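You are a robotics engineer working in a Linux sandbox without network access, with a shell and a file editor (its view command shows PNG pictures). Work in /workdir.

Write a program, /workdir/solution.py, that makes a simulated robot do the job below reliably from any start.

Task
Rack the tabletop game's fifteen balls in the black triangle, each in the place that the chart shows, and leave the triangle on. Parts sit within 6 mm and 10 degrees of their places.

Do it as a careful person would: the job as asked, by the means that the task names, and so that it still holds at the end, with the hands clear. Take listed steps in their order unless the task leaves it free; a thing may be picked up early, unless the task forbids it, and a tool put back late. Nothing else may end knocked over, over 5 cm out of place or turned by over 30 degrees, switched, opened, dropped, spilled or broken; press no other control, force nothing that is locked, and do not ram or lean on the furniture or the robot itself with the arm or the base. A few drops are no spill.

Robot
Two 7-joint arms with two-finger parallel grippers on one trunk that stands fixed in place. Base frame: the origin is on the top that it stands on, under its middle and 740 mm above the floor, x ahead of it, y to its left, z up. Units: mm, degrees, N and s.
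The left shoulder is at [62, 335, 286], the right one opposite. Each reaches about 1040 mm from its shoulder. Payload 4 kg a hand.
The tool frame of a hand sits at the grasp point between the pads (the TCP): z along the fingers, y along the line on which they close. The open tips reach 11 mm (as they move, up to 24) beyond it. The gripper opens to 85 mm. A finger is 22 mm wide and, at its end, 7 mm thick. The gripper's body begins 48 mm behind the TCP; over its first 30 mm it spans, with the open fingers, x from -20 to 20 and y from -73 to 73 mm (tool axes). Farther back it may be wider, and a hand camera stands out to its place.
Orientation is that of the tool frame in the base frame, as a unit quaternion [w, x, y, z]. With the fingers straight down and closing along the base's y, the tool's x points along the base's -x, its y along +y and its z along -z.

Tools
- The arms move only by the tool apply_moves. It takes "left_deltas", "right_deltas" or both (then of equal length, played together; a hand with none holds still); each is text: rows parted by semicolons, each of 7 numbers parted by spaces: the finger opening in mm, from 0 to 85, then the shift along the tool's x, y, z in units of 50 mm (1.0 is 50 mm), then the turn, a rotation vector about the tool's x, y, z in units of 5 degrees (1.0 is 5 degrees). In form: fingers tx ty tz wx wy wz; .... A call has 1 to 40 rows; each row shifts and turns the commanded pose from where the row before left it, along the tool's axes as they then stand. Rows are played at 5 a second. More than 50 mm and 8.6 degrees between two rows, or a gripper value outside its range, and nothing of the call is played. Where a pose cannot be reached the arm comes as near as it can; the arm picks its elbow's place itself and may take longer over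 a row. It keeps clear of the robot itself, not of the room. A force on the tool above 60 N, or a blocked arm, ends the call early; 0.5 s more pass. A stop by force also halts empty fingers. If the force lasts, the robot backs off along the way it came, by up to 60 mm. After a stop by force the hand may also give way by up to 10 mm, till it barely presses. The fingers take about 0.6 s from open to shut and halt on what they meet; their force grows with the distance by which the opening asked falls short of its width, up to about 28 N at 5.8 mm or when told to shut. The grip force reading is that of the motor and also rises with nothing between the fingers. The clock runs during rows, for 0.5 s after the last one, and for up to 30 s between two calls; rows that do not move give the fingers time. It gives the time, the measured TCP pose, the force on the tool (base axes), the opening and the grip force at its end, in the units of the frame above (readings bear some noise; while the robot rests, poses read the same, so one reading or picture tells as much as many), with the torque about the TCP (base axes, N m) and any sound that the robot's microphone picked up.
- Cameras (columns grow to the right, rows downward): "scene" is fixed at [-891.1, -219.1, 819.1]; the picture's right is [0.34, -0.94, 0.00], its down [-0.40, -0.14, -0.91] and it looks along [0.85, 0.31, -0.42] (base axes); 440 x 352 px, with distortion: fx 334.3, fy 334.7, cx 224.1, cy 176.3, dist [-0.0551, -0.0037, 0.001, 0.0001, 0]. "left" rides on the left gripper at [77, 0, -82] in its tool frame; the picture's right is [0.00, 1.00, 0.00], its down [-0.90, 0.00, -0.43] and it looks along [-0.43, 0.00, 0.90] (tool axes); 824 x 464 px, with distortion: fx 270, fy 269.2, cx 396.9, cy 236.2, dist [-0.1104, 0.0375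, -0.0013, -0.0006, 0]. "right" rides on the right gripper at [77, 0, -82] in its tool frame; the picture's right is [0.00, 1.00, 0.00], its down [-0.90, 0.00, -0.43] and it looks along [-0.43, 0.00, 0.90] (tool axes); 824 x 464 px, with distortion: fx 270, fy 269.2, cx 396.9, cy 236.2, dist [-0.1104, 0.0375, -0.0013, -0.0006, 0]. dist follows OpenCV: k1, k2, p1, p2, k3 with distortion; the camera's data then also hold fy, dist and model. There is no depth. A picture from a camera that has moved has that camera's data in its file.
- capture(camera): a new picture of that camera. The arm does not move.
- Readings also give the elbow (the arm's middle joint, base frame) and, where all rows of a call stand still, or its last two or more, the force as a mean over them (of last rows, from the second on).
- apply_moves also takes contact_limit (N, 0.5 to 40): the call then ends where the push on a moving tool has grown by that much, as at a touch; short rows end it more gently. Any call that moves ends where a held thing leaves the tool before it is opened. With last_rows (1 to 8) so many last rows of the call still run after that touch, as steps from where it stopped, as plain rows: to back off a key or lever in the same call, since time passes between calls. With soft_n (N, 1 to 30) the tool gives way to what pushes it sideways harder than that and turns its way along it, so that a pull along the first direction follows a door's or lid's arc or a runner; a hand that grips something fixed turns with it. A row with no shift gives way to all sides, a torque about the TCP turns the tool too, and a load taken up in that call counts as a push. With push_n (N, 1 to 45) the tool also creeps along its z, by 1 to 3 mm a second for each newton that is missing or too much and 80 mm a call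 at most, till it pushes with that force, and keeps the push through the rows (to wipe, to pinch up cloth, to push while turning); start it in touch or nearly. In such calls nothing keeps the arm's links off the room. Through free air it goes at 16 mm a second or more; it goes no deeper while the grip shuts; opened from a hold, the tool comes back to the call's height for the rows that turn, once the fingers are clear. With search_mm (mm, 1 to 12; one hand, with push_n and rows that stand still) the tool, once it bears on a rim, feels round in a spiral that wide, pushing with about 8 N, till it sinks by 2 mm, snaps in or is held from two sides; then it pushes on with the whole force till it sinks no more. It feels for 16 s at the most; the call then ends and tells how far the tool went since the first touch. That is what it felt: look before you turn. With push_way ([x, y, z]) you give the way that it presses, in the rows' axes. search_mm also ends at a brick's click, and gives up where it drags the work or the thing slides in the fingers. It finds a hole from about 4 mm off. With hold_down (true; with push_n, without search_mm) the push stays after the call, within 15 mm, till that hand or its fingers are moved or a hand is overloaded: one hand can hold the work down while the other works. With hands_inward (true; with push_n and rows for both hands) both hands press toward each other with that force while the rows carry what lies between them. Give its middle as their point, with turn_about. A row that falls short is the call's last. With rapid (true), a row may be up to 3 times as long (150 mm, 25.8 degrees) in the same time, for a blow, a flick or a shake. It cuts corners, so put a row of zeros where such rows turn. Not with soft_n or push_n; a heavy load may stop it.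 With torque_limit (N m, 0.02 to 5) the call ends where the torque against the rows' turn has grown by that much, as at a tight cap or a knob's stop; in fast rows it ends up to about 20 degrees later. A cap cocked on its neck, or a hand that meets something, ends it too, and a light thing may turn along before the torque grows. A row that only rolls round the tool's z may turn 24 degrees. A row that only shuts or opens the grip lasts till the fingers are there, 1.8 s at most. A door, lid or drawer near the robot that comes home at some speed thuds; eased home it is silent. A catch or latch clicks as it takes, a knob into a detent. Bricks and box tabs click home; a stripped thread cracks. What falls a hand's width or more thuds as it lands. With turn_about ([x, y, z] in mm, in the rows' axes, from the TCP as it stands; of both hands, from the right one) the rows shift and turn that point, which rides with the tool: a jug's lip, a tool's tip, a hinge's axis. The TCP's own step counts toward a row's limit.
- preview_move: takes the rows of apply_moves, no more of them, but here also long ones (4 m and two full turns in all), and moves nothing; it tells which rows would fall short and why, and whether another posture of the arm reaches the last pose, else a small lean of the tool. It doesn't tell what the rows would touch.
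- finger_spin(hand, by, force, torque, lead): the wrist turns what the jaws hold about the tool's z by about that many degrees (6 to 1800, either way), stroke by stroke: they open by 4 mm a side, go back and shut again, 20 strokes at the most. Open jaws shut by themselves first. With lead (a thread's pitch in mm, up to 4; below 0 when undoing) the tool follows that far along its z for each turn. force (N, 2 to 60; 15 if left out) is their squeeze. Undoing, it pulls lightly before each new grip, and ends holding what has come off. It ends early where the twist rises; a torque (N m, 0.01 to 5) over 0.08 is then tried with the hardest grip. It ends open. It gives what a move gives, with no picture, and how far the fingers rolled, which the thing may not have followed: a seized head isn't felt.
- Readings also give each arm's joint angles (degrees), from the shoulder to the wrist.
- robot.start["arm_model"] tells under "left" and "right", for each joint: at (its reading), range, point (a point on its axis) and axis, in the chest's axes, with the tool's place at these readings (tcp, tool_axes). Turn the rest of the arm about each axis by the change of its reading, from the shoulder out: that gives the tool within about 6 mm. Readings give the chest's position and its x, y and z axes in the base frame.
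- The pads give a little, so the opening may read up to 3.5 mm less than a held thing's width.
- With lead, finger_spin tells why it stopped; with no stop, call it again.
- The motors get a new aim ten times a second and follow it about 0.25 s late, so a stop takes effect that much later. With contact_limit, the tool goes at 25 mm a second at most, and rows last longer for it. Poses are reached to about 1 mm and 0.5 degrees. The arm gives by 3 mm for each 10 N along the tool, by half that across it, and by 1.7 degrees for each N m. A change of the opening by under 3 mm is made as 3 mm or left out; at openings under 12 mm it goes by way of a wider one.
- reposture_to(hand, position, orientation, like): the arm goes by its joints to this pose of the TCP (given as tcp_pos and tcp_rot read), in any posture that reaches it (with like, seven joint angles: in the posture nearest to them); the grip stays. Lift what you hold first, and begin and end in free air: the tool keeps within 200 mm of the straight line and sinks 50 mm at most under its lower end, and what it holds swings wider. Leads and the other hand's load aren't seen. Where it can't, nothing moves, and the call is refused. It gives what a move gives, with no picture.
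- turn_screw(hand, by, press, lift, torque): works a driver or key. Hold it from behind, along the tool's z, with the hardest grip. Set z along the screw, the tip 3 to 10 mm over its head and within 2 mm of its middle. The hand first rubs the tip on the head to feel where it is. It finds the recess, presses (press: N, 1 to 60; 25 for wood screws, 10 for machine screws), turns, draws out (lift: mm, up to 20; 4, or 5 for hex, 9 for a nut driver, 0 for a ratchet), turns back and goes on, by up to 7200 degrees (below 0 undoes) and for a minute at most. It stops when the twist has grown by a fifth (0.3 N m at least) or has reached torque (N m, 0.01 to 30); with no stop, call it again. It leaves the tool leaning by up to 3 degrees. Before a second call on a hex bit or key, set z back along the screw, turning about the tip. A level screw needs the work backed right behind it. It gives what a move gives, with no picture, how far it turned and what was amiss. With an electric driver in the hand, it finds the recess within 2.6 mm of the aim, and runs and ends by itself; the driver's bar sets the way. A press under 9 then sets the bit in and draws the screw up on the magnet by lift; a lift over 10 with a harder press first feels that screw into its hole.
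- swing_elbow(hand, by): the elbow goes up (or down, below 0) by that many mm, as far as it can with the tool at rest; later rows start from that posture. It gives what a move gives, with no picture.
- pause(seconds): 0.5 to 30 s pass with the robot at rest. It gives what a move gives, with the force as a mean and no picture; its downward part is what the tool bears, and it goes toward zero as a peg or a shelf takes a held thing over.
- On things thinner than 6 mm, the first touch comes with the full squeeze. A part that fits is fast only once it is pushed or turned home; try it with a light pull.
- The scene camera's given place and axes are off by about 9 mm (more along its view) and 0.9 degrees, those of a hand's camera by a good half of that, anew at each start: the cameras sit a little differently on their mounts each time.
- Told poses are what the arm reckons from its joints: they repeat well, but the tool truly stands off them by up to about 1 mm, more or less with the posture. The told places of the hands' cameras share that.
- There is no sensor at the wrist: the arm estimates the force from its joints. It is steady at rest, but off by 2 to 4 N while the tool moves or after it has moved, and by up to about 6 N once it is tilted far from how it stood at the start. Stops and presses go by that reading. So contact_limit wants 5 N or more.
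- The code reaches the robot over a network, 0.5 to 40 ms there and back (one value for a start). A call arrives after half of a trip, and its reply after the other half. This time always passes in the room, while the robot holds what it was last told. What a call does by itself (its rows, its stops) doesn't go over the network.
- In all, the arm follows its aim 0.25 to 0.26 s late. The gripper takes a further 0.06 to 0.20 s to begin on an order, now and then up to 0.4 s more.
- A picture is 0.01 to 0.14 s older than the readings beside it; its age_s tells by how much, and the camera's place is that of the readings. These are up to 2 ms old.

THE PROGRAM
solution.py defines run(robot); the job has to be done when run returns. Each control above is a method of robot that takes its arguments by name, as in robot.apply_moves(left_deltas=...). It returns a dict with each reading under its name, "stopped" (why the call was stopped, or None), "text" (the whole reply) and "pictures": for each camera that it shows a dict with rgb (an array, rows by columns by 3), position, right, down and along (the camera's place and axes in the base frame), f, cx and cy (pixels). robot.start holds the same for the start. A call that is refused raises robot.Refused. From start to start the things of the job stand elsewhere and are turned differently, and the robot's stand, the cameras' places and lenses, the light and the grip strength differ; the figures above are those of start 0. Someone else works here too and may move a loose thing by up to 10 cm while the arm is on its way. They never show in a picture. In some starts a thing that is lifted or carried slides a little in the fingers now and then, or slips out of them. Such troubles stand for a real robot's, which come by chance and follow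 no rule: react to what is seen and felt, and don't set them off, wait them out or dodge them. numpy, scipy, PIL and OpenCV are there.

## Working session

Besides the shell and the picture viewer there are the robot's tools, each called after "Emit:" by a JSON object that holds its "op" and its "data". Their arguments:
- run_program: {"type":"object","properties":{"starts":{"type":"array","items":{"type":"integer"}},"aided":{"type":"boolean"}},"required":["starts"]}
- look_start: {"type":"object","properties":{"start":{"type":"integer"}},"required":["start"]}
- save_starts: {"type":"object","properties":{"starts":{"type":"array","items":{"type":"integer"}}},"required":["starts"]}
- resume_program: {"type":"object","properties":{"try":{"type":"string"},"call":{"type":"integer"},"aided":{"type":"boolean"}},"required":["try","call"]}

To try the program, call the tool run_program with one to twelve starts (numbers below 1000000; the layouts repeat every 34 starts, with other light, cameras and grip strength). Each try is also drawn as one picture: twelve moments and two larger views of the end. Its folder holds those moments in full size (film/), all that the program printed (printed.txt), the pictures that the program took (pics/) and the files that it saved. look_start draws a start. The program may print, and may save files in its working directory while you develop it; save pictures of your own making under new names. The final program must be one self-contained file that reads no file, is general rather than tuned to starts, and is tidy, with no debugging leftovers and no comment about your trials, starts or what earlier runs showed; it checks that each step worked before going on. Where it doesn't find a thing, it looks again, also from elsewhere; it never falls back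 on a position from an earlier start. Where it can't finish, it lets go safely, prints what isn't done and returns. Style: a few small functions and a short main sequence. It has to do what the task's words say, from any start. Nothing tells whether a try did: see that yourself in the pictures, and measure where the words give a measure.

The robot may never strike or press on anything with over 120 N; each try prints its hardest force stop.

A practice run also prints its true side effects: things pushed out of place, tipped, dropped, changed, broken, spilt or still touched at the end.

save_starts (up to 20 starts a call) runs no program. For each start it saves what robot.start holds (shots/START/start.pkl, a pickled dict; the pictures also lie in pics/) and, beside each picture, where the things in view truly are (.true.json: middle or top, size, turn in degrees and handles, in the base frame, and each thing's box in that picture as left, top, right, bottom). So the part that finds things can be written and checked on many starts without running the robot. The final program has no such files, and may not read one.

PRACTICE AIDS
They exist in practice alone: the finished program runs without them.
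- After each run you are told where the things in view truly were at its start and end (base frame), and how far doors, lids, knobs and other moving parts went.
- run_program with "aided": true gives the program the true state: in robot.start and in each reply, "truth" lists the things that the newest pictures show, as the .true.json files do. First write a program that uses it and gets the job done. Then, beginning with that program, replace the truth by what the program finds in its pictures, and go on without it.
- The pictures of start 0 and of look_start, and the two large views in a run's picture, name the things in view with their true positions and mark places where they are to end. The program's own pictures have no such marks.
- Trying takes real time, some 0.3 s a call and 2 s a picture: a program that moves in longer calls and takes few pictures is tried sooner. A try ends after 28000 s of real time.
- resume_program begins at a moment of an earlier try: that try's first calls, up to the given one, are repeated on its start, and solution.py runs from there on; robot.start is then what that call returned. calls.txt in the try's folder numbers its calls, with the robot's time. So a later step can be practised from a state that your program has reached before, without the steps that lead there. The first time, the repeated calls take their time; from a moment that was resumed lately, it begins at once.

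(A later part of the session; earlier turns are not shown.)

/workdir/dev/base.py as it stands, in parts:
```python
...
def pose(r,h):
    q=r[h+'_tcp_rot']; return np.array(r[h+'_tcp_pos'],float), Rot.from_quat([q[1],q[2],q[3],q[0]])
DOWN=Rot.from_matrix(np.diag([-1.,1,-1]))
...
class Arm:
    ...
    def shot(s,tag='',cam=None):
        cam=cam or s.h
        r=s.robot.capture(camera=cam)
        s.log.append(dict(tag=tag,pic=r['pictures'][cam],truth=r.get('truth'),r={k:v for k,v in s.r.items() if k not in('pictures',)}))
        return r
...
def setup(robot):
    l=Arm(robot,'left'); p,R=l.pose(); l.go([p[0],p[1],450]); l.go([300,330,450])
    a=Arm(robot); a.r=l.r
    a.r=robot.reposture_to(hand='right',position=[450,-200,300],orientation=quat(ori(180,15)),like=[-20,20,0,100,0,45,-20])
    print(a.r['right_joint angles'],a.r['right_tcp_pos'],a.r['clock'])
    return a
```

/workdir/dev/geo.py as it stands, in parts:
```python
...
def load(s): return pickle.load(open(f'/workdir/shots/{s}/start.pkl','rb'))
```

View /tmp/a.png

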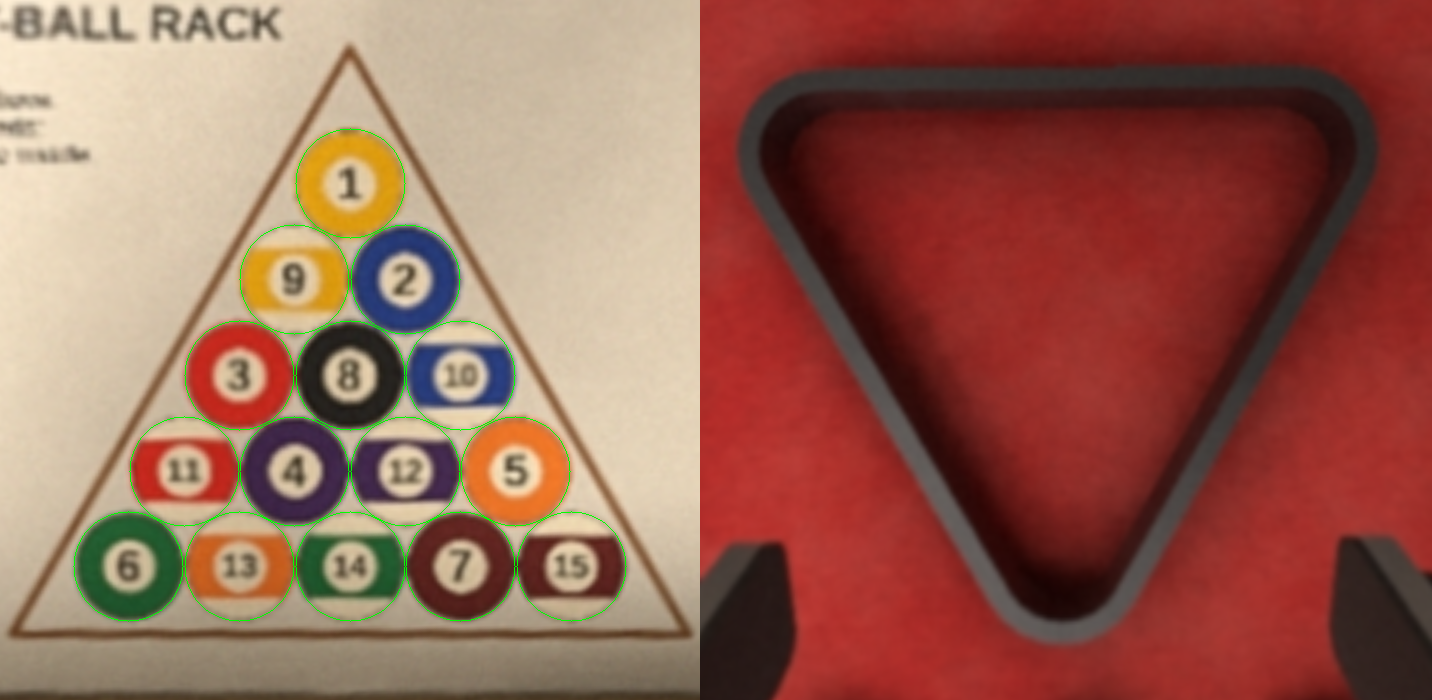

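```bash
cd /workdir; cat > dev/main.py <<'E'
"""Racks the fifteen balls of the tabletop pool game in the triangle, as the chart shows.

The right hand does the work and its camera the seeing. Before each ball the whole table is looked
over anew, so whatever has rolled, slipped or been moved is dealt with as it lies. Units: mm, degrees.
"""
from dataclasses import dataclass

import cv2
import numpy as np
from scipy.ndimage import maximum_filter
from scipy.optimize import least_squares, linear_sum_assignment
from scipy.spatial.transform import Rotation

# The game.
RADIUS = 19.0
CLOTH_HEIGHT = 50.0                     # nominal; measured with the camera
RAIL_HEIGHT, CUSHION_WIDTH = 26.0, 22.0
WALL_HEIGHT, WALL_INNER, WALL_OUTER = 24.0, 21.0, 28.0      # radii about the corner balls
PITCH = 38.7                            # shares the triangle's slack among the balls
CHART_PITCH = 0.158                     # of a side of the chart's outline
PAINTS = np.array([[0.96, 0.76, 0.13], [0.20, 0.29, 0.72], [0.85, 0.19, 0.16],    # yellow, blue, red
                   [0.32, 0.20, 0.46], [0.95, 0.51, 0.21], [0.19, 0.50, 0.32],    # purple, orange, green
                   [0.41, 0.16, 0.17], [0.18, 0.17, 0.17], [1.00, 1.00, 1.00]])   # maroon, black, white
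# Places as (row, seat), in an order that leaves the fingers room; only the middle is shut in.
PLACES = [(4, 2), (3, 2), (4, 3), (3, 1), (4, 1), (3, 3), (3, 0), (4, 4), (4, 0),
          (1, 1), (1, 0), (2, 2), (2, 0), (0, 0), (2, 1)]
LATTICE = np.array([[(row - 8 / 3) * 0.75 ** 0.5, seat - row / 2] for row, seat in PLACES])

# The robot.
SHOULDER = np.array([62.0, -335.0])
POSTURE = [0, 25, -15, 90, 10, 60, -30]
WRIST, WRIST_NEAR, WRIST_FAR = 328.0, 310.0, 700.0
CAMERA = np.array([77.0, 0.0, -82.0])
TIP, GRIP_DEPTH = 23.0, 4.5             # the tips pass the TCP and a held ball's middle by these
HOLD = np.array([0.0, 0.0, TIP - GRIP_DEPTH])
WIDE, AROUND, LOOSE, SHUT = 85, 54, 43, 0
UP = np.array([0.0, 0.0, 1.0])
CARRY = 46.0                            # lifts a ball clear of the others


class Unfinished(Exception):
    """The job cannot go on."""


# ---------------------------------------------------------------- geometry

def length(v):
    return np.linalg.norm(v, axis=-1)


def unit(v):
    return v / length(v)[..., None]


def circle(count):
    angle = np.arange(count) * 2 * np.pi / count
    return np.stack([np.cos(angle), np.sin(angle)], -1)


def turned(points, degrees):
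    c, s = np.cos(np.radians(degrees)), np.sin(np.radians(degrees))
    return np.asarray(points) @ np.array([[c, s], [-s, c]])


def at_level(points, z):
    points = np.asarray(points, float)[..., :2]
    return np.concatenate([points, np.full_like(points[..., :1], z)], -1)


def grid(middle, half, step):
    axes = [np.arange(-h, h + step / 2, step) + m for m, h in zip(middle, half)]
    return np.stack(np.meshgrid(*axes, indexing="ij"), -1)


def robust_fit(design, values, scale):
    """Linear fit that ignores outliers; gives the solution and the share of the values that agree."""
    weight = np.ones(len(values))
    for width in scale * np.array([4, 3, 2, 1.5, 1, 1]):
        weighted = design.T * weight
        fit = np.linalg.solve(weighted @ design + 1e-2 * np.eye(design.shape[1]), weighted @ values)
        weight = 1 / (1 + ((values - design @ fit) / width) ** 2) ** 2
    return fit, weight.mean()


@dataclass
class Table:
    """The cloth and cushions: a rectangle whose long side lies along the angle."""
    middle: np.ndarray
    angle: float
    half: np.ndarray
    cloth: float = CLOTH_HEIGHT

    @property
    def rest(self):
        return self.cloth + RADIUS

    def spot(self, offsets):
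        return at_level(self.middle + turned(offsets, self.angle), self.rest)

    def room(self, points):
        """Distance to the nearest cushion."""
        return (self.half - CUSHION_WIDTH - abs(turned(points[..., :2] - self.middle, -self.angle))).min(-1)


@dataclass
class Triangle:
    """The angle points from the leading corner to the back row."""
    middle: np.ndarray
    angle: float

    def places(self):
        return self.middle + turned(LATTICE * PITCH, self.angle)

    def offset(self, points):
        """The way to the points from the nearest spot of the triangle that the corner balls span."""
        local = turned(points[..., :2] - self.middle, -self.angle)
        normals, sides = circle(3), turned(circle(3), 90)
        facing = (local @ normals.T).argmax(-1)
        out, along = (local * normals[facing]).sum(-1), (local * sides[facing]).sum(-1)
        out = np.maximum(out - 4 * RADIUS / 3 ** 0.5, 0)
        along = along - np.clip(along, -4 * RADIUS, 4 * RADIUS)
        return turned(out[..., None] * normals[facing] + along[..., None] * sides[facing], self.angle)

    def holds(self, point):
        return length(self.offset(point)) < WALL_OUTER


@dataclass
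class Scene:
    table: Table
    triangle: Triangle
    balls: dict

    def others(self, number):
        return np.array([centre for n, centre in self.balls.items() if n != number])

    def height(self, points, number, margin=1.2):
        """Top of whatever stands under the points, but for the ball of that number."""
        top = self.table.cloth + margin + RAIL_HEIGHT * (self.table.room(points) < margin)
        reach = length(self.triangle.offset(points))
        top += WALL_HEIGHT * ((reach > WALL_INNER - margin) & (reach < WALL_OUTER + margin))
        others = self.others(number)
        dome = (RADIUS + margin) ** 2 - length(points[..., None, :2] - others[:, :2]) ** 2
        return np.maximum(top, np.where(dome > 0, others[:, 2] + abs(dome) ** 0.5, 0).max(-1))


# ---------------------------------------------------------------- seeing

class View:
    """A picture of the hand camera, its place corrected by the error of its mount."""

    def __init__(self, picture, mount):
        self.picture = picture
        self.rgb = cv2.GaussianBlur(picture["rgb"].astype(np.float32), (0, 0), 0.7)
        self.remount(mount)

    def remount(self, mount):
        told = np.array([self.picture[axis] for axis in ("right", "down", "along")]).T
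        self.axes = told @ Rotation.from_rotvec(mount[3:], degrees=True).as_matrix()
        self.eye = self.picture["position"] + told @ mount[:3]

    def pixels(self, points):
        lens = self.picture
        k1, k2, p1, p2, k3 = lens["dist"]
        x, y, z = np.moveaxis((points - self.eye) @ self.axes, -1, 0)
        x, y = x / np.maximum(z, 1), y / np.maximum(z, 1)
        r = x * x + y * y
        gain = 1 + r * (k1 + r * (k2 + r * k3))
        return (lens["f"] * (x * gain + 2 * p1 * x * y + p2 * (r + 2 * x * x)) + lens["cx"],
                lens["fy"] * (y * gain + 2 * p2 * x * y + p1 * (r + 2 * y * y)) + lens["cy"])

    def sees(self, points):
        """True for points that are in the picture and above or between the fingers."""
        u, v = self.pixels(points)
        between = (abs(u - self.picture["cx"]) < 55) & (v < 400)
        return (u > 2) & (u < self.rgb.shape[1] - 3) & (v > 2) & ((v < 268) | between)

    def sees_ball(self, centres):
        return self.sees(self.across(centres, circle(8))).all(-1)

    def colours(self, points):
        u, v = (np.float32(a).reshape(len(points), -1) for a in self.pixels(points))
        return cv2.remap(self.rgb, u, v, cv2.INTER_LINEAR).reshape(points.shape)

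    def face(self, centres):
        """Two axes across the line of sight, each as long as the outline's radius of a ball there."""
        sight = centres - self.eye
        first = unit(np.cross(sight, self.axes[:, 1]))
        size = RADIUS / np.sqrt(1 - (RADIUS / length(sight)) ** 2)
        return np.stack([first, unit(np.cross(sight, first))], -2) * size[..., None, None]

    def across(self, centres, offsets):
        """Points seen at the offsets, in radii, from the middle of balls at the centres."""
        return centres[..., None, :] + offsets @ self.face(centres)


def tone(colours):
    """A colour scale on which dark things differ as much as bright ones."""
    return np.log(colours + 20)


def redness(views, points):
    """Share of the views that show the cloth's red at the points; a half where none shows them."""
    red, seen = 0.005, 0.01
    for view in views:
        colour, sees = view.colours(points), view.sees(points)
        ratio = colour[..., 0] / (colour[..., 1] + 3)
        red, seen = red + sees * np.clip(ratio - 1.5, 0, 1), seen + sees
    return np.float32(red / seen)


def edge_offsets(profiles, steps, reach):
    """Place of the clearest change of colour near the middle of each profile."""
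    slope = length(np.gradient(profiles, axis=1))
    peak = (slope * np.exp(-0.5 * (steps / reach) ** 2)).argmax(1)
    near = np.clip(peak, 2, len(steps) - 3)[:, None] + np.arange(-2, 3)
    weight = np.take_along_axis(slope, near, 1) ** 4 + 1e-12
    return (steps[near] * weight).sum(1) / weight.sum(1)


def find_table(views, cloth):
    """The largest red patch, if it is large enough to be the game."""
    points = at_level(grid(SHOULDER + [500, 100], (600, 600), 4), cloth + RAIL_HEIGHT * 0.7)
    red = cv2.morphologyEx(np.uint8(redness(views, points) > 0.6), cv2.MORPH_OPEN, np.ones((3, 3)))
    count, labels, stats, _ = cv2.connectedComponentsWithStats(red)
    if count < 2 or stats[1:, cv2.CC_STAT_AREA].max() < 4000:
        return None
    patch = points[labels == 1 + stats[1:, cv2.CC_STAT_AREA].argmax()]
    middle, size, angle = cv2.minAreaRect(np.float32(patch[:, :2]))
    angle += 90 * (size[0] < size[1])
    return Table(np.array(middle), (angle + 90) % 180 - 90, np.array(sorted(size)[::-1]) / 2, cloth)


def find_triangle(views, table):
    """The dark wall on the red cloth; the corner that points down the table leads."""
    top = table.cloth + WALL_HEIGHT
    points = at_level(table.spot(grid((0, 0), table.half, 3)), top)
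    red, best = redness(views, points), (0.45, None)
    for angle in range(0, 120, 3):
        reach = length(Triangle(np.zeros(2), angle).offset(grid((0, 0), (129, 129), 3)))
        wall, outside = abs(reach - 24.5) < 3, abs(reach - 35) < 4
        match = cv2.filter2D(red, -1, outside / outside.sum() - wall / wall.sum())
        if match.max() > best[0]:
            best = match.max(), Triangle(points.reshape(-1, 3)[match.argmax(), :2], angle + table.angle)
    triangle = best[1]
    if triangle is not None:
        view = min(views, key=lambda v: length(v.eye - at_level(triangle.middle, top)))
        fit_wall(view, triangle, top)
        triangle.angle += 120 * (turned(circle(3), triangle.angle) @ (triangle.middle - table.middle)).argmax()
    return triangle


def fit_wall(view, triangle, top):
    """Moves the triangle onto the outer edge of its wall in the picture."""
    steps = np.linspace(-6, 6, 49)
    for reach in (4, 2, 1.5):
        around = triangle.middle + 115 * circle(240)
        normal = unit(triangle.offset(around))
        edge = around - triangle.offset(around) + normal * WALL_OUTER
        profile = at_level(edge[:, None] + normal[:, None] * steps[:, None], top)
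        seen = view.sees(profile).all(1)
        colour = view.colours(profile)
        offsets = edge_offsets(colour[..., :1] - colour[..., 1:2], steps, reach)
        lever = (turned(edge - triangle.middle, 90) * normal).sum(1) * np.pi / 180
        fit, _ = robust_fit(np.c_[normal, lever, np.ones(240)][seen], offsets[seen], 0.7)
        triangle.middle, triangle.angle = triangle.middle + fit[:2], triangle.angle + fit[2]


def roundness(views, centres):
    """How much the views show a ball's outline at each of the centres: about 1 at best."""
    total, count = np.zeros(len(centres)), np.zeros(len(centres))
    for view in views:
        seen = np.flatnonzero(view.sees_ball(centres))
        for part in np.array_split(seen, len(seen) // 8000 + 1) if len(seen) else []:
            inner, outer = (tone(view.colours(view.across(centres[part], circle(36) * s))) for s in (0.88, 1.09))
            radial = length(outer - inner) ** 2
            around = sum(length(np.roll(ring, 1, 1) - ring) ** 2 for ring in (inner, outer)) / 2
            total[part] += ((radial - around) / (radial + around + 0.12 ** 2)).mean(1)
            count[part] += 1
    return total / np.maximum(count, 1)


def fit_ball(views, centre, free=np.eye(3)[:2]):
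    """Moves the centre along the free directions onto the ball's outline; also tells how well it fits."""
    rim, steps = circle(72), np.linspace(-0.24, 0.24, 33)
    for reach in (0.15, 0.1, 0.07):
        design, offsets = [], []
        for view in views:
            profile = view.across(centre, (rim[:, None] * (1 + steps)[:, None]).reshape(-1, 2))
            offsets.append(edge_offsets(tone(view.colours(profile.reshape(72, -1, 3))), steps, reach) * RADIUS)
            design.append(np.c_[rim @ unit(view.face(centre)) @ free.T, np.ones(72)])
        fit, share = robust_fit(np.vstack(design), np.concatenate(offsets), 0.7)
        centre = centre + fit[:-1] @ free
    return centre, share


DISC = grid((0, 0), (0.84, 0.84), 0.07).reshape(-1, 2)
DISC = DISC[length(DISC) < 0.85]


def white_of(colours):
    """The colour of the white parts among these."""
    colours = colours.reshape(-1, 3)
    return np.median(colours[colours.min(1) >= np.percentile(colours.min(1), 90)], 0)


def paint_shares(colours):
    """Share of each paint among colours that are scaled to white."""
    differ = np.log(colours[..., None, :] + 0.1) - np.log(PAINTS + 0.1)
    shade = differ.mean(-1, keepdims=True)
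    nearest = length(differ - 0.55 * shade).argmin(-1)
    return (nearest[..., None] == np.arange(len(PAINTS))).mean(-2)


def mismatch(shares, stripe_white):
    """How badly the paint shares fit each of the balls 1 to 15: about 0 at best."""
    white, numbers = shares[:, -1:], np.arange(15)
    paint = shares[:, :-1] / np.maximum(1 - white, 0.05)
    striped = np.clip(0.5 + (white - stripe_white) * 2, 0, 1)
    return 1 - paint[:, numbers % 8] + 0.6 * abs(striped - (numbers > 7))


def round_spots(views, table, middle, half, z):
    """Places on that level where the views show the outline of a ball."""
    points = at_level(middle + turned(grid((0, 0), half, 2.5), table.angle), z)
    score = roundness(views, points.reshape(-1, 3)).reshape(points.shape[:2])
    return points[(score == maximum_filter(score, 7)) & (score > 0.25)]


def find_balls(views, table, spots):
    """The spots that truly hold a ball, fitted to it, and each ball's paint shares."""
    fitted = []
    for spot in spots:
        seeing = [view for view in views if view.sees_ball(spot)]
        centre, share = fit_ball(seeing, spot)
        fitted.append((share + roundness(seeing, centre[None])[0], centre))
    centres = np.array([centre for quality, centre in sorted(fitted, key=lambda f: -f[0]) if quality > 0.75])
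    if not len(centres):
        return np.zeros((0, 3)), np.zeros((0, len(PAINTS)))
    shares = np.zeros((len(centres), len(PAINTS)))
    for view in views:
        seen = view.sees_ball(centres)
        if seen.any():
            colours = view.colours(view.across(centres[seen], DISC))
            weight = (100 / length(centres[seen] - view.eye)) ** 2
            shares[seen] += paint_shares(colours / white_of(colours)) * weight[:, None]
    shares /= np.maximum(shares.sum(1, keepdims=True), 1e-9)
    kept = []
    for index in np.flatnonzero((shares[:, -1] > 0.015) & (table.room(centres) > 0)):
        if all(length(centres[index] - centres[other]) > 1.6 * RADIUS for other in kept):
            kept.append(index)
    return centres[kept], shares[kept]


def name_balls(centres, shares):
    """Number to centre, for the balls whose paint leaves no doubt."""
    cost = mismatch(shares, 0.33)
    return {int(n) + 1: centres[i] for i, n in zip(*linear_sum_assignment(cost)) if cost[i, n] < 0.85}


def outlines(image):
    """Corners of the triangles that are drawn in thin lines on a bright ground."""
    grey = cv2.GaussianBlur(image.min(2).astype(np.float32), (0, 0), 0.7)
    ink = grey / np.maximum(cv2.morphologyEx(grey, cv2.MORPH_CLOSE, np.ones((9, 9))), 1)
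    for level in (0.8, 0.7, 0.88):
        for contour in cv2.findContours(np.uint8(ink < level), cv2.RETR_LIST, cv2.CHAIN_APPROX_SIMPLE)[0]:
            hull = np.float32(cv2.convexHull(contour))
            if cv2.contourArea(hull) > 4000:
                area, corners = cv2.minEnclosingTriangle(hull)
                if cv2.contourArea(hull) > 0.97 * area:
                    yield corners.reshape(3, 2)


def chart_discs(image, corners, depths, offsets):
    """Colours at the offsets (down, right; in radii) of the discs; the corners are top, left and right."""
    down, right = np.moveaxis((LATTICE[:, None] + offsets / 2) * CHART_PITCH, -1, 0)
    low = 1 / 3 + down / 3 ** 0.5
    weights = np.stack([1 - 2 * low, low - right, low + right], -1) * depths
    pixels = np.float32(weights @ corners / weights.sum(-1, keepdims=True))
    return cv2.remap(image, pixels[..., 0], pixels[..., 1], cv2.INTER_LINEAR).astype(float)


def read_chart(view):
    """The numbers that the chart shows for PLACES, if this view shows it clearly."""
    lens = view.picture
    matrix = np.array([[lens["f"], 0, lens["cx"]], [0, lens["fy"], lens["cy"]], [0, 0, 1]])
    image = cv2.undistort(lens["rgb"], matrix, np.array(lens["dist"], float))
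    spot, band = circle(12) * 0.38, circle(12)[[2, 3, 4, 8, 9, 10]] * 0.72
    best = 0.45, None
    for corners in outlines(image):
        rays = unit(np.c_[corners, np.ones(3)] @ np.linalg.inv(matrix).T @ view.axes.T)
        order = np.argsort(-rays[:, 2])
        corners = corners[order[[0, 1, 2] if np.linalg.det(rays[order]) < 0 else [0, 2, 1]]]
        slants = np.exp(np.insert(grid((0, 0), (0.4, 0.4), 0.04).reshape(-1, 2), 0, 0, axis=1))
        depths = max(slants, key=lambda d: chart_discs(image, corners, d, spot).min(-1).mean()
                     - chart_discs(image, corners, d, band).min(-1).mean())
        white = np.percentile(chart_discs(image, corners, depths, spot), 80, axis=1)
        ring = chart_discs(image, corners, depths, circle(48) * 0.76) / np.maximum(white[:, None], 1)
        cost = mismatch(paint_shares(ring), 0.2)
        places, numbers = linear_sum_assignment(cost)
        if cost[places, numbers].mean() < best[0] and (cost.argmin(1) == numbers).sum() >= 13:
            best = cost[places, numbers].mean(), [int(n) + 1 for n in numbers]
    return best[1]


# ---------------------------------------------------------------- moving

def attitude(yaw, lean=(0, 0)):
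    """Fingers down, the camera toward the yaw, then leaned by that many degrees toward base x and y."""
    upright = Rotation.from_euler("xz", [180, yaw], degrees=True)
    return Rotation.from_rotvec([lean[1], -lean[0], 0], degrees=True) * upright


def reaching(point, yaw):
    """The attitude of that yaw that leans just enough to keep the arm well within its reach."""
    way = point[:2] - SHOULDER
    beyond = length(way) - np.clip(length(way), WRIST_NEAR, WRIST_FAR)
    return attitude(yaw, unit(way) * np.degrees(np.arcsin(np.clip(beyond / WRIST, -0.6, 0.6))))


class Hand:
    """An arm. Its point is the spot between the fingers where the middle of a held ball is."""

    def __init__(self, robot, side):
        self.robot, self.side = robot, side
        self.mount = np.zeros(6)
        self.opening = WIDE
        self.point, self.turn = np.zeros(3), Rotation.identity()
        self.note(robot.start, trust=1.0)

    def note(self, reading, trust=0.4):
        """Draws the reckoned pose toward the read one, fully if the arm has not followed."""
        self.width = reading[self.side + "_width"]
        turn = Rotation.from_quat(np.roll(reading[self.side + "_tcp_rot"], -1))
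        miss = reading[self.side + "_tcp_pos"] + turn.apply(HOLD) - self.point
        twist = (turn * self.turn.inv()).as_rotvec(degrees=True)
        followed = not reading["stopped"] and length(miss) < 4 and length(twist) < 3
        trust = trust if followed else 1.0
        self.point = self.point + trust * miss
        self.turn = Rotation.from_rotvec(trust * twist, degrees=True) * self.turn
        return followed

    def move(self, point, turn=None, opening=None, speed=200, **limits):
        """Takes the point along a straight line; tells whether it got there."""
        turn = self.turn if turn is None else turn
        self.opening = self.opening if opening is None else opening
        spin = (self.turn.inv() * turn).as_rotvec(degrees=True)
        count = int(max(length(point - self.point) * 5 / speed, length(spin) / 7)) + 1
        shares = np.append(np.arange(count + 1) / count, 1)[:, None]
        turns = self.turn * Rotation.from_rotvec(shares * spin, degrees=True)
        tcps = self.point + shares * (point - self.point) - turns.apply(HOLD)
        rows = np.c_[np.full(count + 1, self.opening), turns[:-1].inv().apply(np.diff(tcps, axis=0)) / 50,
                     np.diff(shares, axis=0) * spin / 5]
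        for part in np.array_split(rows, len(rows) // 40 + 1):
            text = "; ".join(" ".join(f"{value:.5f}" for value in row) for row in part)
            reading = self.robot.apply_moves(**{self.side + "_deltas": text}, **limits)
            if reading["stopped"]:
                break
        self.point, self.turn = np.array(point, float), turn
        return self.note(reading)

    def set_fingers(self, opening):
        self.opening = opening
        self.note(self.robot.apply_moves(**{self.side + "_deltas": f"{opening} 0 0 0 0 0 0"}), trust=0.0)

    def rise(self, z, **options):
        if self.point[2] < z:
            self.move(at_level(self.point, z), **options)

    def unfold(self, point, turn):
        """Goes to the pose with the elbow up and every joint far from its ends."""
        self.note(self.robot.reposture_to(hand=self.side, position=(point - turn.apply(HOLD)).tolist(),
                                          orientation=np.roll(turn.as_quat(), 1).tolist(), like=POSTURE), trust=1.0)

    def holds_ball(self):
        return self.opening == SHUT and abs(self.width - 2 * RADIUS) < 4

    def look(self):
        return View(self.robot.capture(camera=self.side)["pictures"][self.side], self.mount)

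    def look_from(self, eye, turn):
        self.move(eye + turn.apply(HOLD - CAMERA), turn, WIDE)
        return self.look()

    def look_at(self, target, distance, turn):
        """A view with the target in the middle of the part that the fingers leave free."""
        return self.look_from(target - distance * turn.apply([-0.14, 0, 0.99]), turn)


# ---------------------------------------------------------------- the steps

def clear_left_arm(robot):
    left = Hand(robot, "left")
    left.rise(440)
    left.move(np.array([380.0, 270.0, 440.0]))


def locate_table(hand):
    hand.unfold(at_level(SHOULDER + [420, 130], 330), attitude(0))
    views = []
    for ahead, left in ((480, 170), (350, 330), (600, 0), (400, -150)):
        views.append(hand.look_at(at_level(SHOULDER + [ahead, left], CLOTH_HEIGHT), 430, attitude(-90, (0, 8))))
        table = find_table(views, CLOTH_HEIGHT)
        if table and any(view.sees(table.spot(grid((0, 0), table.half, 60)) * [1, 1, 1]).mean() > 0.9 for view in views):
            return table, views
    if table is None:
        raise Unfinished("the pool table was not found")
    return table, views


def locate_chart(hand, table):
    """Looks along the bench beside the game until the chart has been read."""
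    for distance, lean in ((380, 50), (330, 42)):
        for along in (60, 160, -60, -180, 280):
            target = at_level(table.spot([along, table.half[1] + 190]), 95)
            chart = read_chart(hand.look_at(target, distance, attitude(-90, (0, lean))))
            if chart:
                return chart
    raise Unfinished("the chart could not be read")


def balls_in(view, table):
    return find_balls([view], table, round_spots([view], table, table.middle, table.half, table.rest))[0]


def calibrate(hand, table, views):
    """Finds the camera's true mount and the cloth's height from the same balls seen from many sides."""
    known = balls_in(views[-1], table)
    if len(known) < 5:
        raise Unfinished("the balls were not found")
    target = known.mean(0) + [30, 0, 0]
    views = views + [hand.look_at(target, distance, attitude(yaw, lean)) for yaw, lean, distance in (
        (-80, (-15, 20), 270), (-40, (0, 0), 220), (0, (-25, 0), 290), (40, (-5, 10), 230), (80, (-10, -22), 270))]
    views.append(hand.look_at(target + [130, 0, 0], 240, attitude(0, (22, 0))))
    sightings = []
    for view in views:
        found = balls_in(view, table)
        apart = length(found[:, None] - known)
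        near = apart.min(1) < 22
        sightings.append((view, apart.argmin(1)[near], np.array(view.pixels(found[near]))))

    def misses(guess):
        centres = at_level(guess[7:].reshape(-1, 2), guess[6])
        for view in views:
            view.remount(guess[:6])
        return np.concatenate([(view.pixels(centres[which]) - pixels).ravel() for view, which, pixels in sightings]
                              + [guess[:6] / [20, 20, 20, 3, 3, 3]])

    fit = least_squares(misses, np.r_[np.zeros(6), table.rest, known[:, :2].ravel()], loss="cauchy", f_scale=0.7)
    if np.median(abs(misses(fit.x))) > 1:
        raise Unfinished("the camera could not be calibrated")
    hand.mount = fit.x[:6]
    table = find_table(views, fit.x[6] - RADIUS)
    return table, find_triangle(views, table)


def survey(hand, table, triangle):
    """Finds the triangle and every ball, taking more views while something is missing."""
    toward = np.sign(turned(triangle.middle - table.middle, -table.angle)[0])
    for yaw in (0, 45, -45):
        hand.rise(table.rest + CARRY)
        views = [hand.look_from(at_level(triangle.middle, table.rest + 215), attitude(yaw, (17, 0)))]
        for along, lean in ((-50, 14), (-170, 0), (150, 5)):
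            views.append(hand.look_from(table.spot([along * toward, 0]) + 290 * UP, attitude(yaw, (lean, 0))))
            seen = find_triangle(views, table)
            if seen is None:
                continue
            moved, triangle = length(seen.middle - triangle.middle) > 40, seen
            if moved:
                break
            balls = name_balls(*find_balls(views, table, round_spots(views, table, table.middle, table.half, table.rest)))
            if len(balls) == 15:
                return Scene(table, triangle, balls)
    raise Unfinished("not all of the balls and the triangle were found")


def best_approach(scene, number, centre, opening, yaws):
    """The attitude that lets the fingers come lowest round a ball there, and how far short they stay."""
    finger = np.array([[x, side * y, GRIP_DEPTH - back] for x in np.linspace(-11, 11, 9) for side in (-1, 1)
                       for y in np.linspace(RADIUS, opening / 2 + 7, 5) for back in (0, 12)])

    def shortfall(yaw):
        points = centre + reaching(centre, yaw).apply(finger)
        return max(0.0, (scene.height(points, number) - points[:, 2]).max())

    yaw = min(yaws, key=lambda yaw: shortfall(yaw) + abs(yaw) / 100)
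    return reaching(centre, yaw), shortfall(yaw)


def pick(hand, scene, number):
    """Grips and lifts the ball after a last look at it; tells whether it is in the hand."""
    centre = scene.balls[number]
    turn, _ = best_approach(scene, number, centre, AROUND + 4, range(-90, 91, 10))
    hand.move(centre + 55 * UP, turn, AROUND)
    view = hand.look()
    seen, shares = find_balls([view], scene.table, round_spots([view], scene.table, centre[:2], (10, 10), centre[2]))
    if not len(seen) or length(seen[0] - centre) > 5:
        return False
    if hand.move(seen[0], speed=25, contact_limit=10):
        hand.set_fingers(SHUT)
        if not hand.holds_ball():
            hand.set_fingers(AROUND)
    hand.rise(scene.table.rest + CARRY, speed=80)
    return hand.holds_ball()


def put(hand, scene, number, target):
    """Carries the held ball to the target and lets it go as low as the fingers have room."""
    yaws = (scene.triangle.angle + np.array([0, 60, 120]) + 90) % 180 - 90
    turn, short = best_approach(scene, number, target, LOOSE, yaws)
    hand.move(target + CARRY * UP, turn, speed=120)
    if hand.holds_ball():
        hand.look()
        hand.move(target + (short + 14) * UP, speed=60)
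        hand.move(target + (short + 0.3) * UP, speed=15, contact_limit=8)
    hand.set_fingers(LOOSE)
    hand.rise(scene.table.rest + CARRY, speed=60)


def rack_balls(hand, table, triangle, chart):
    for _ in range(45):
        scene = survey(hand, table, triangle)
        triangle = scene.triangle
        targets = dict(zip(chart, at_level(triangle.places(), table.rest)))
        astray = [n for n in chart if length(scene.balls[n] - targets[n]) > 4.5]
        if not astray:
            return
        if pick(hand, scene, astray[0]):
            put(hand, scene, astray[0], targets[astray[0]])
    raise Unfinished(f"balls {astray} are not in their places")


def run(robot):
    hand = Hand(robot, "right")
    try:
        clear_left_arm(robot)
        table, views = locate_table(hand)
        chart = locate_chart(hand, table)
        table, triangle = calibrate(hand, table, views)
        rack_balls(hand, table, triangle, chart)
        print("Done: all fifteen balls are in their places.")
    except (Unfinished, robot.Refused) as trouble:
        print("Not done:", trouble)
    hand.rise(250)
E
cat > dev/t5.py <<'E'
import sys,pickle,time,json; sys.path.insert(0,'/workdir/dev')
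from main import *
from base import balls
np.set_printoptions(precision=1,suppress=True,linewidth=200)
class FakeHand:
    def __init__(s,pics): s.p=iter(pics); s.mount=np.zeros(6)
    def look_at(s,*a): return View(next(s.p),s.mount)
for s in (0,1,4,7):
    L=pickle.load(open(f'runs/006_start{s}/log.pkl','rb')); Z=np.zeros(6)
    t=time.time(); print(s,[read_chart(View(e['pic'],Z)) for e in L if e['tag']=='chart'],round(time.time()-t,1))
    v=[View(e['pic'],Z) for e in L[:6]]; tb=find_table(v,50); 
    h=FakeHand([e['pic'] for e in L[1:6]]+[L[8]['pic']]); t=time.time()
    tb,tr=calibrate(h,tb,v[:1]); print('  ',h.mount,tb,tr,round(time.time()-t,1))
    errs=[]
    for e in L:
        if e['tag']=='hover':
            vw=View(e['pic'],h.mount); B=balls(e['truth']); c=balls_in(vw,tb)
            T=np.array(list(B.values())); d=length(c[:,None]-T); errs+=list(c-T[d.argmin(1)])
    errs=np.array(errs); ok=length(errs)<6; print('   hover err',errs[ok].mean(0),errs[ok].std(0),'false',(~ok).sum(),'of',len(ok))
E
python3 dev/t5.py
```

```text
0 [[14, 12, 7, 4, 13, 5, 11, 15, 6, 2, 9, 10, 3, 1, 8], [14, 12, 7, 4, 13, 5, 11, 15, 6, 2, 9, 10, 3, 1, 8]] 0.4
   [1.1 3.6 6.1 0.6 0.6 0.5] Table(middle=array([ 514., -165.]), angle=0.0, half=array([356., 182.]), cloth=np.float64(51.616406354487225)) Triangle(middle=array([ 700.3, -165. ]), angle=np.float64(-0.010382693376732581)) 1.8
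   hover err [-0.2  0.   1.6] [1.  0.5 0. ] false 7 of 107
1 [[14, 12, 7, 4, 13, 5, 11, 15, 6, 2, 9, 10, 3, 1, 8], [14, 12, 7, 4, 13, 5, 11, 15, 6, 2, 9, 10, 3, 1, 8]] 0.4
   [-2.5  3.6  1.8  0.3 -0.1 -0. ] Table(middle=array([ 566., -165.]), angle=0.0, half=array([356., 182.]), cloth=np.float64(51.3806894518186)) Triangle(middle=array([ 750.3, -164.4]), angle=np.float64(0.12417024013492056)) 1.6
   hover err [0.1 0.3 1.4] [0.5 0.6 0. ] false 5 of 80
4 [[14, 12, 7, 4, 13, 5, 11, 15, 6, 2, 9, 10, 3, 1, 8], [14, 12, 7, 4, 13, 5, 11, 15, 6, 2, 9, 10, 3, 1, 8]] 0.5
   [1.6 3.  4.1 0.3 0.5 0.1] Table(middle=array([ 516., -165.]), angle=0.0, half=array([358., 182.]), cloth=np.float64(48.99931696938994)) Triangle(middle=array([ 700. , -164.6]), angle=np.float64(-0.010039175554891032)) 1.5
   hover err [ 0.   0.8 -1. ] [0.7 0.8 0. ] false 3 of 109
7 [[14, 12, 7, 4, 13, 5, 11, 15, 6, 2, 9, 10, 3, 1, 8], [14, 12, 7, 4, 13, 5, 11, 15, 6, 2, 9, 10, 3, 1, 8]] 0.4
   [-8.7  1.1  5.5  0.5 -0.  -0.2] Table(middle=array([ 512., -165.]), angle=0.0, half=array([358., 182.]), cloth=np.float64(51.20571147005276)) Triangle(middle=array([ 698.6, -164.6]), angle=np.float64(-0.055998653800156645)) 1.7
   hover err [-1.5  0.3  1.2] [1.2 0.5 0. ] false 8 of 108
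```

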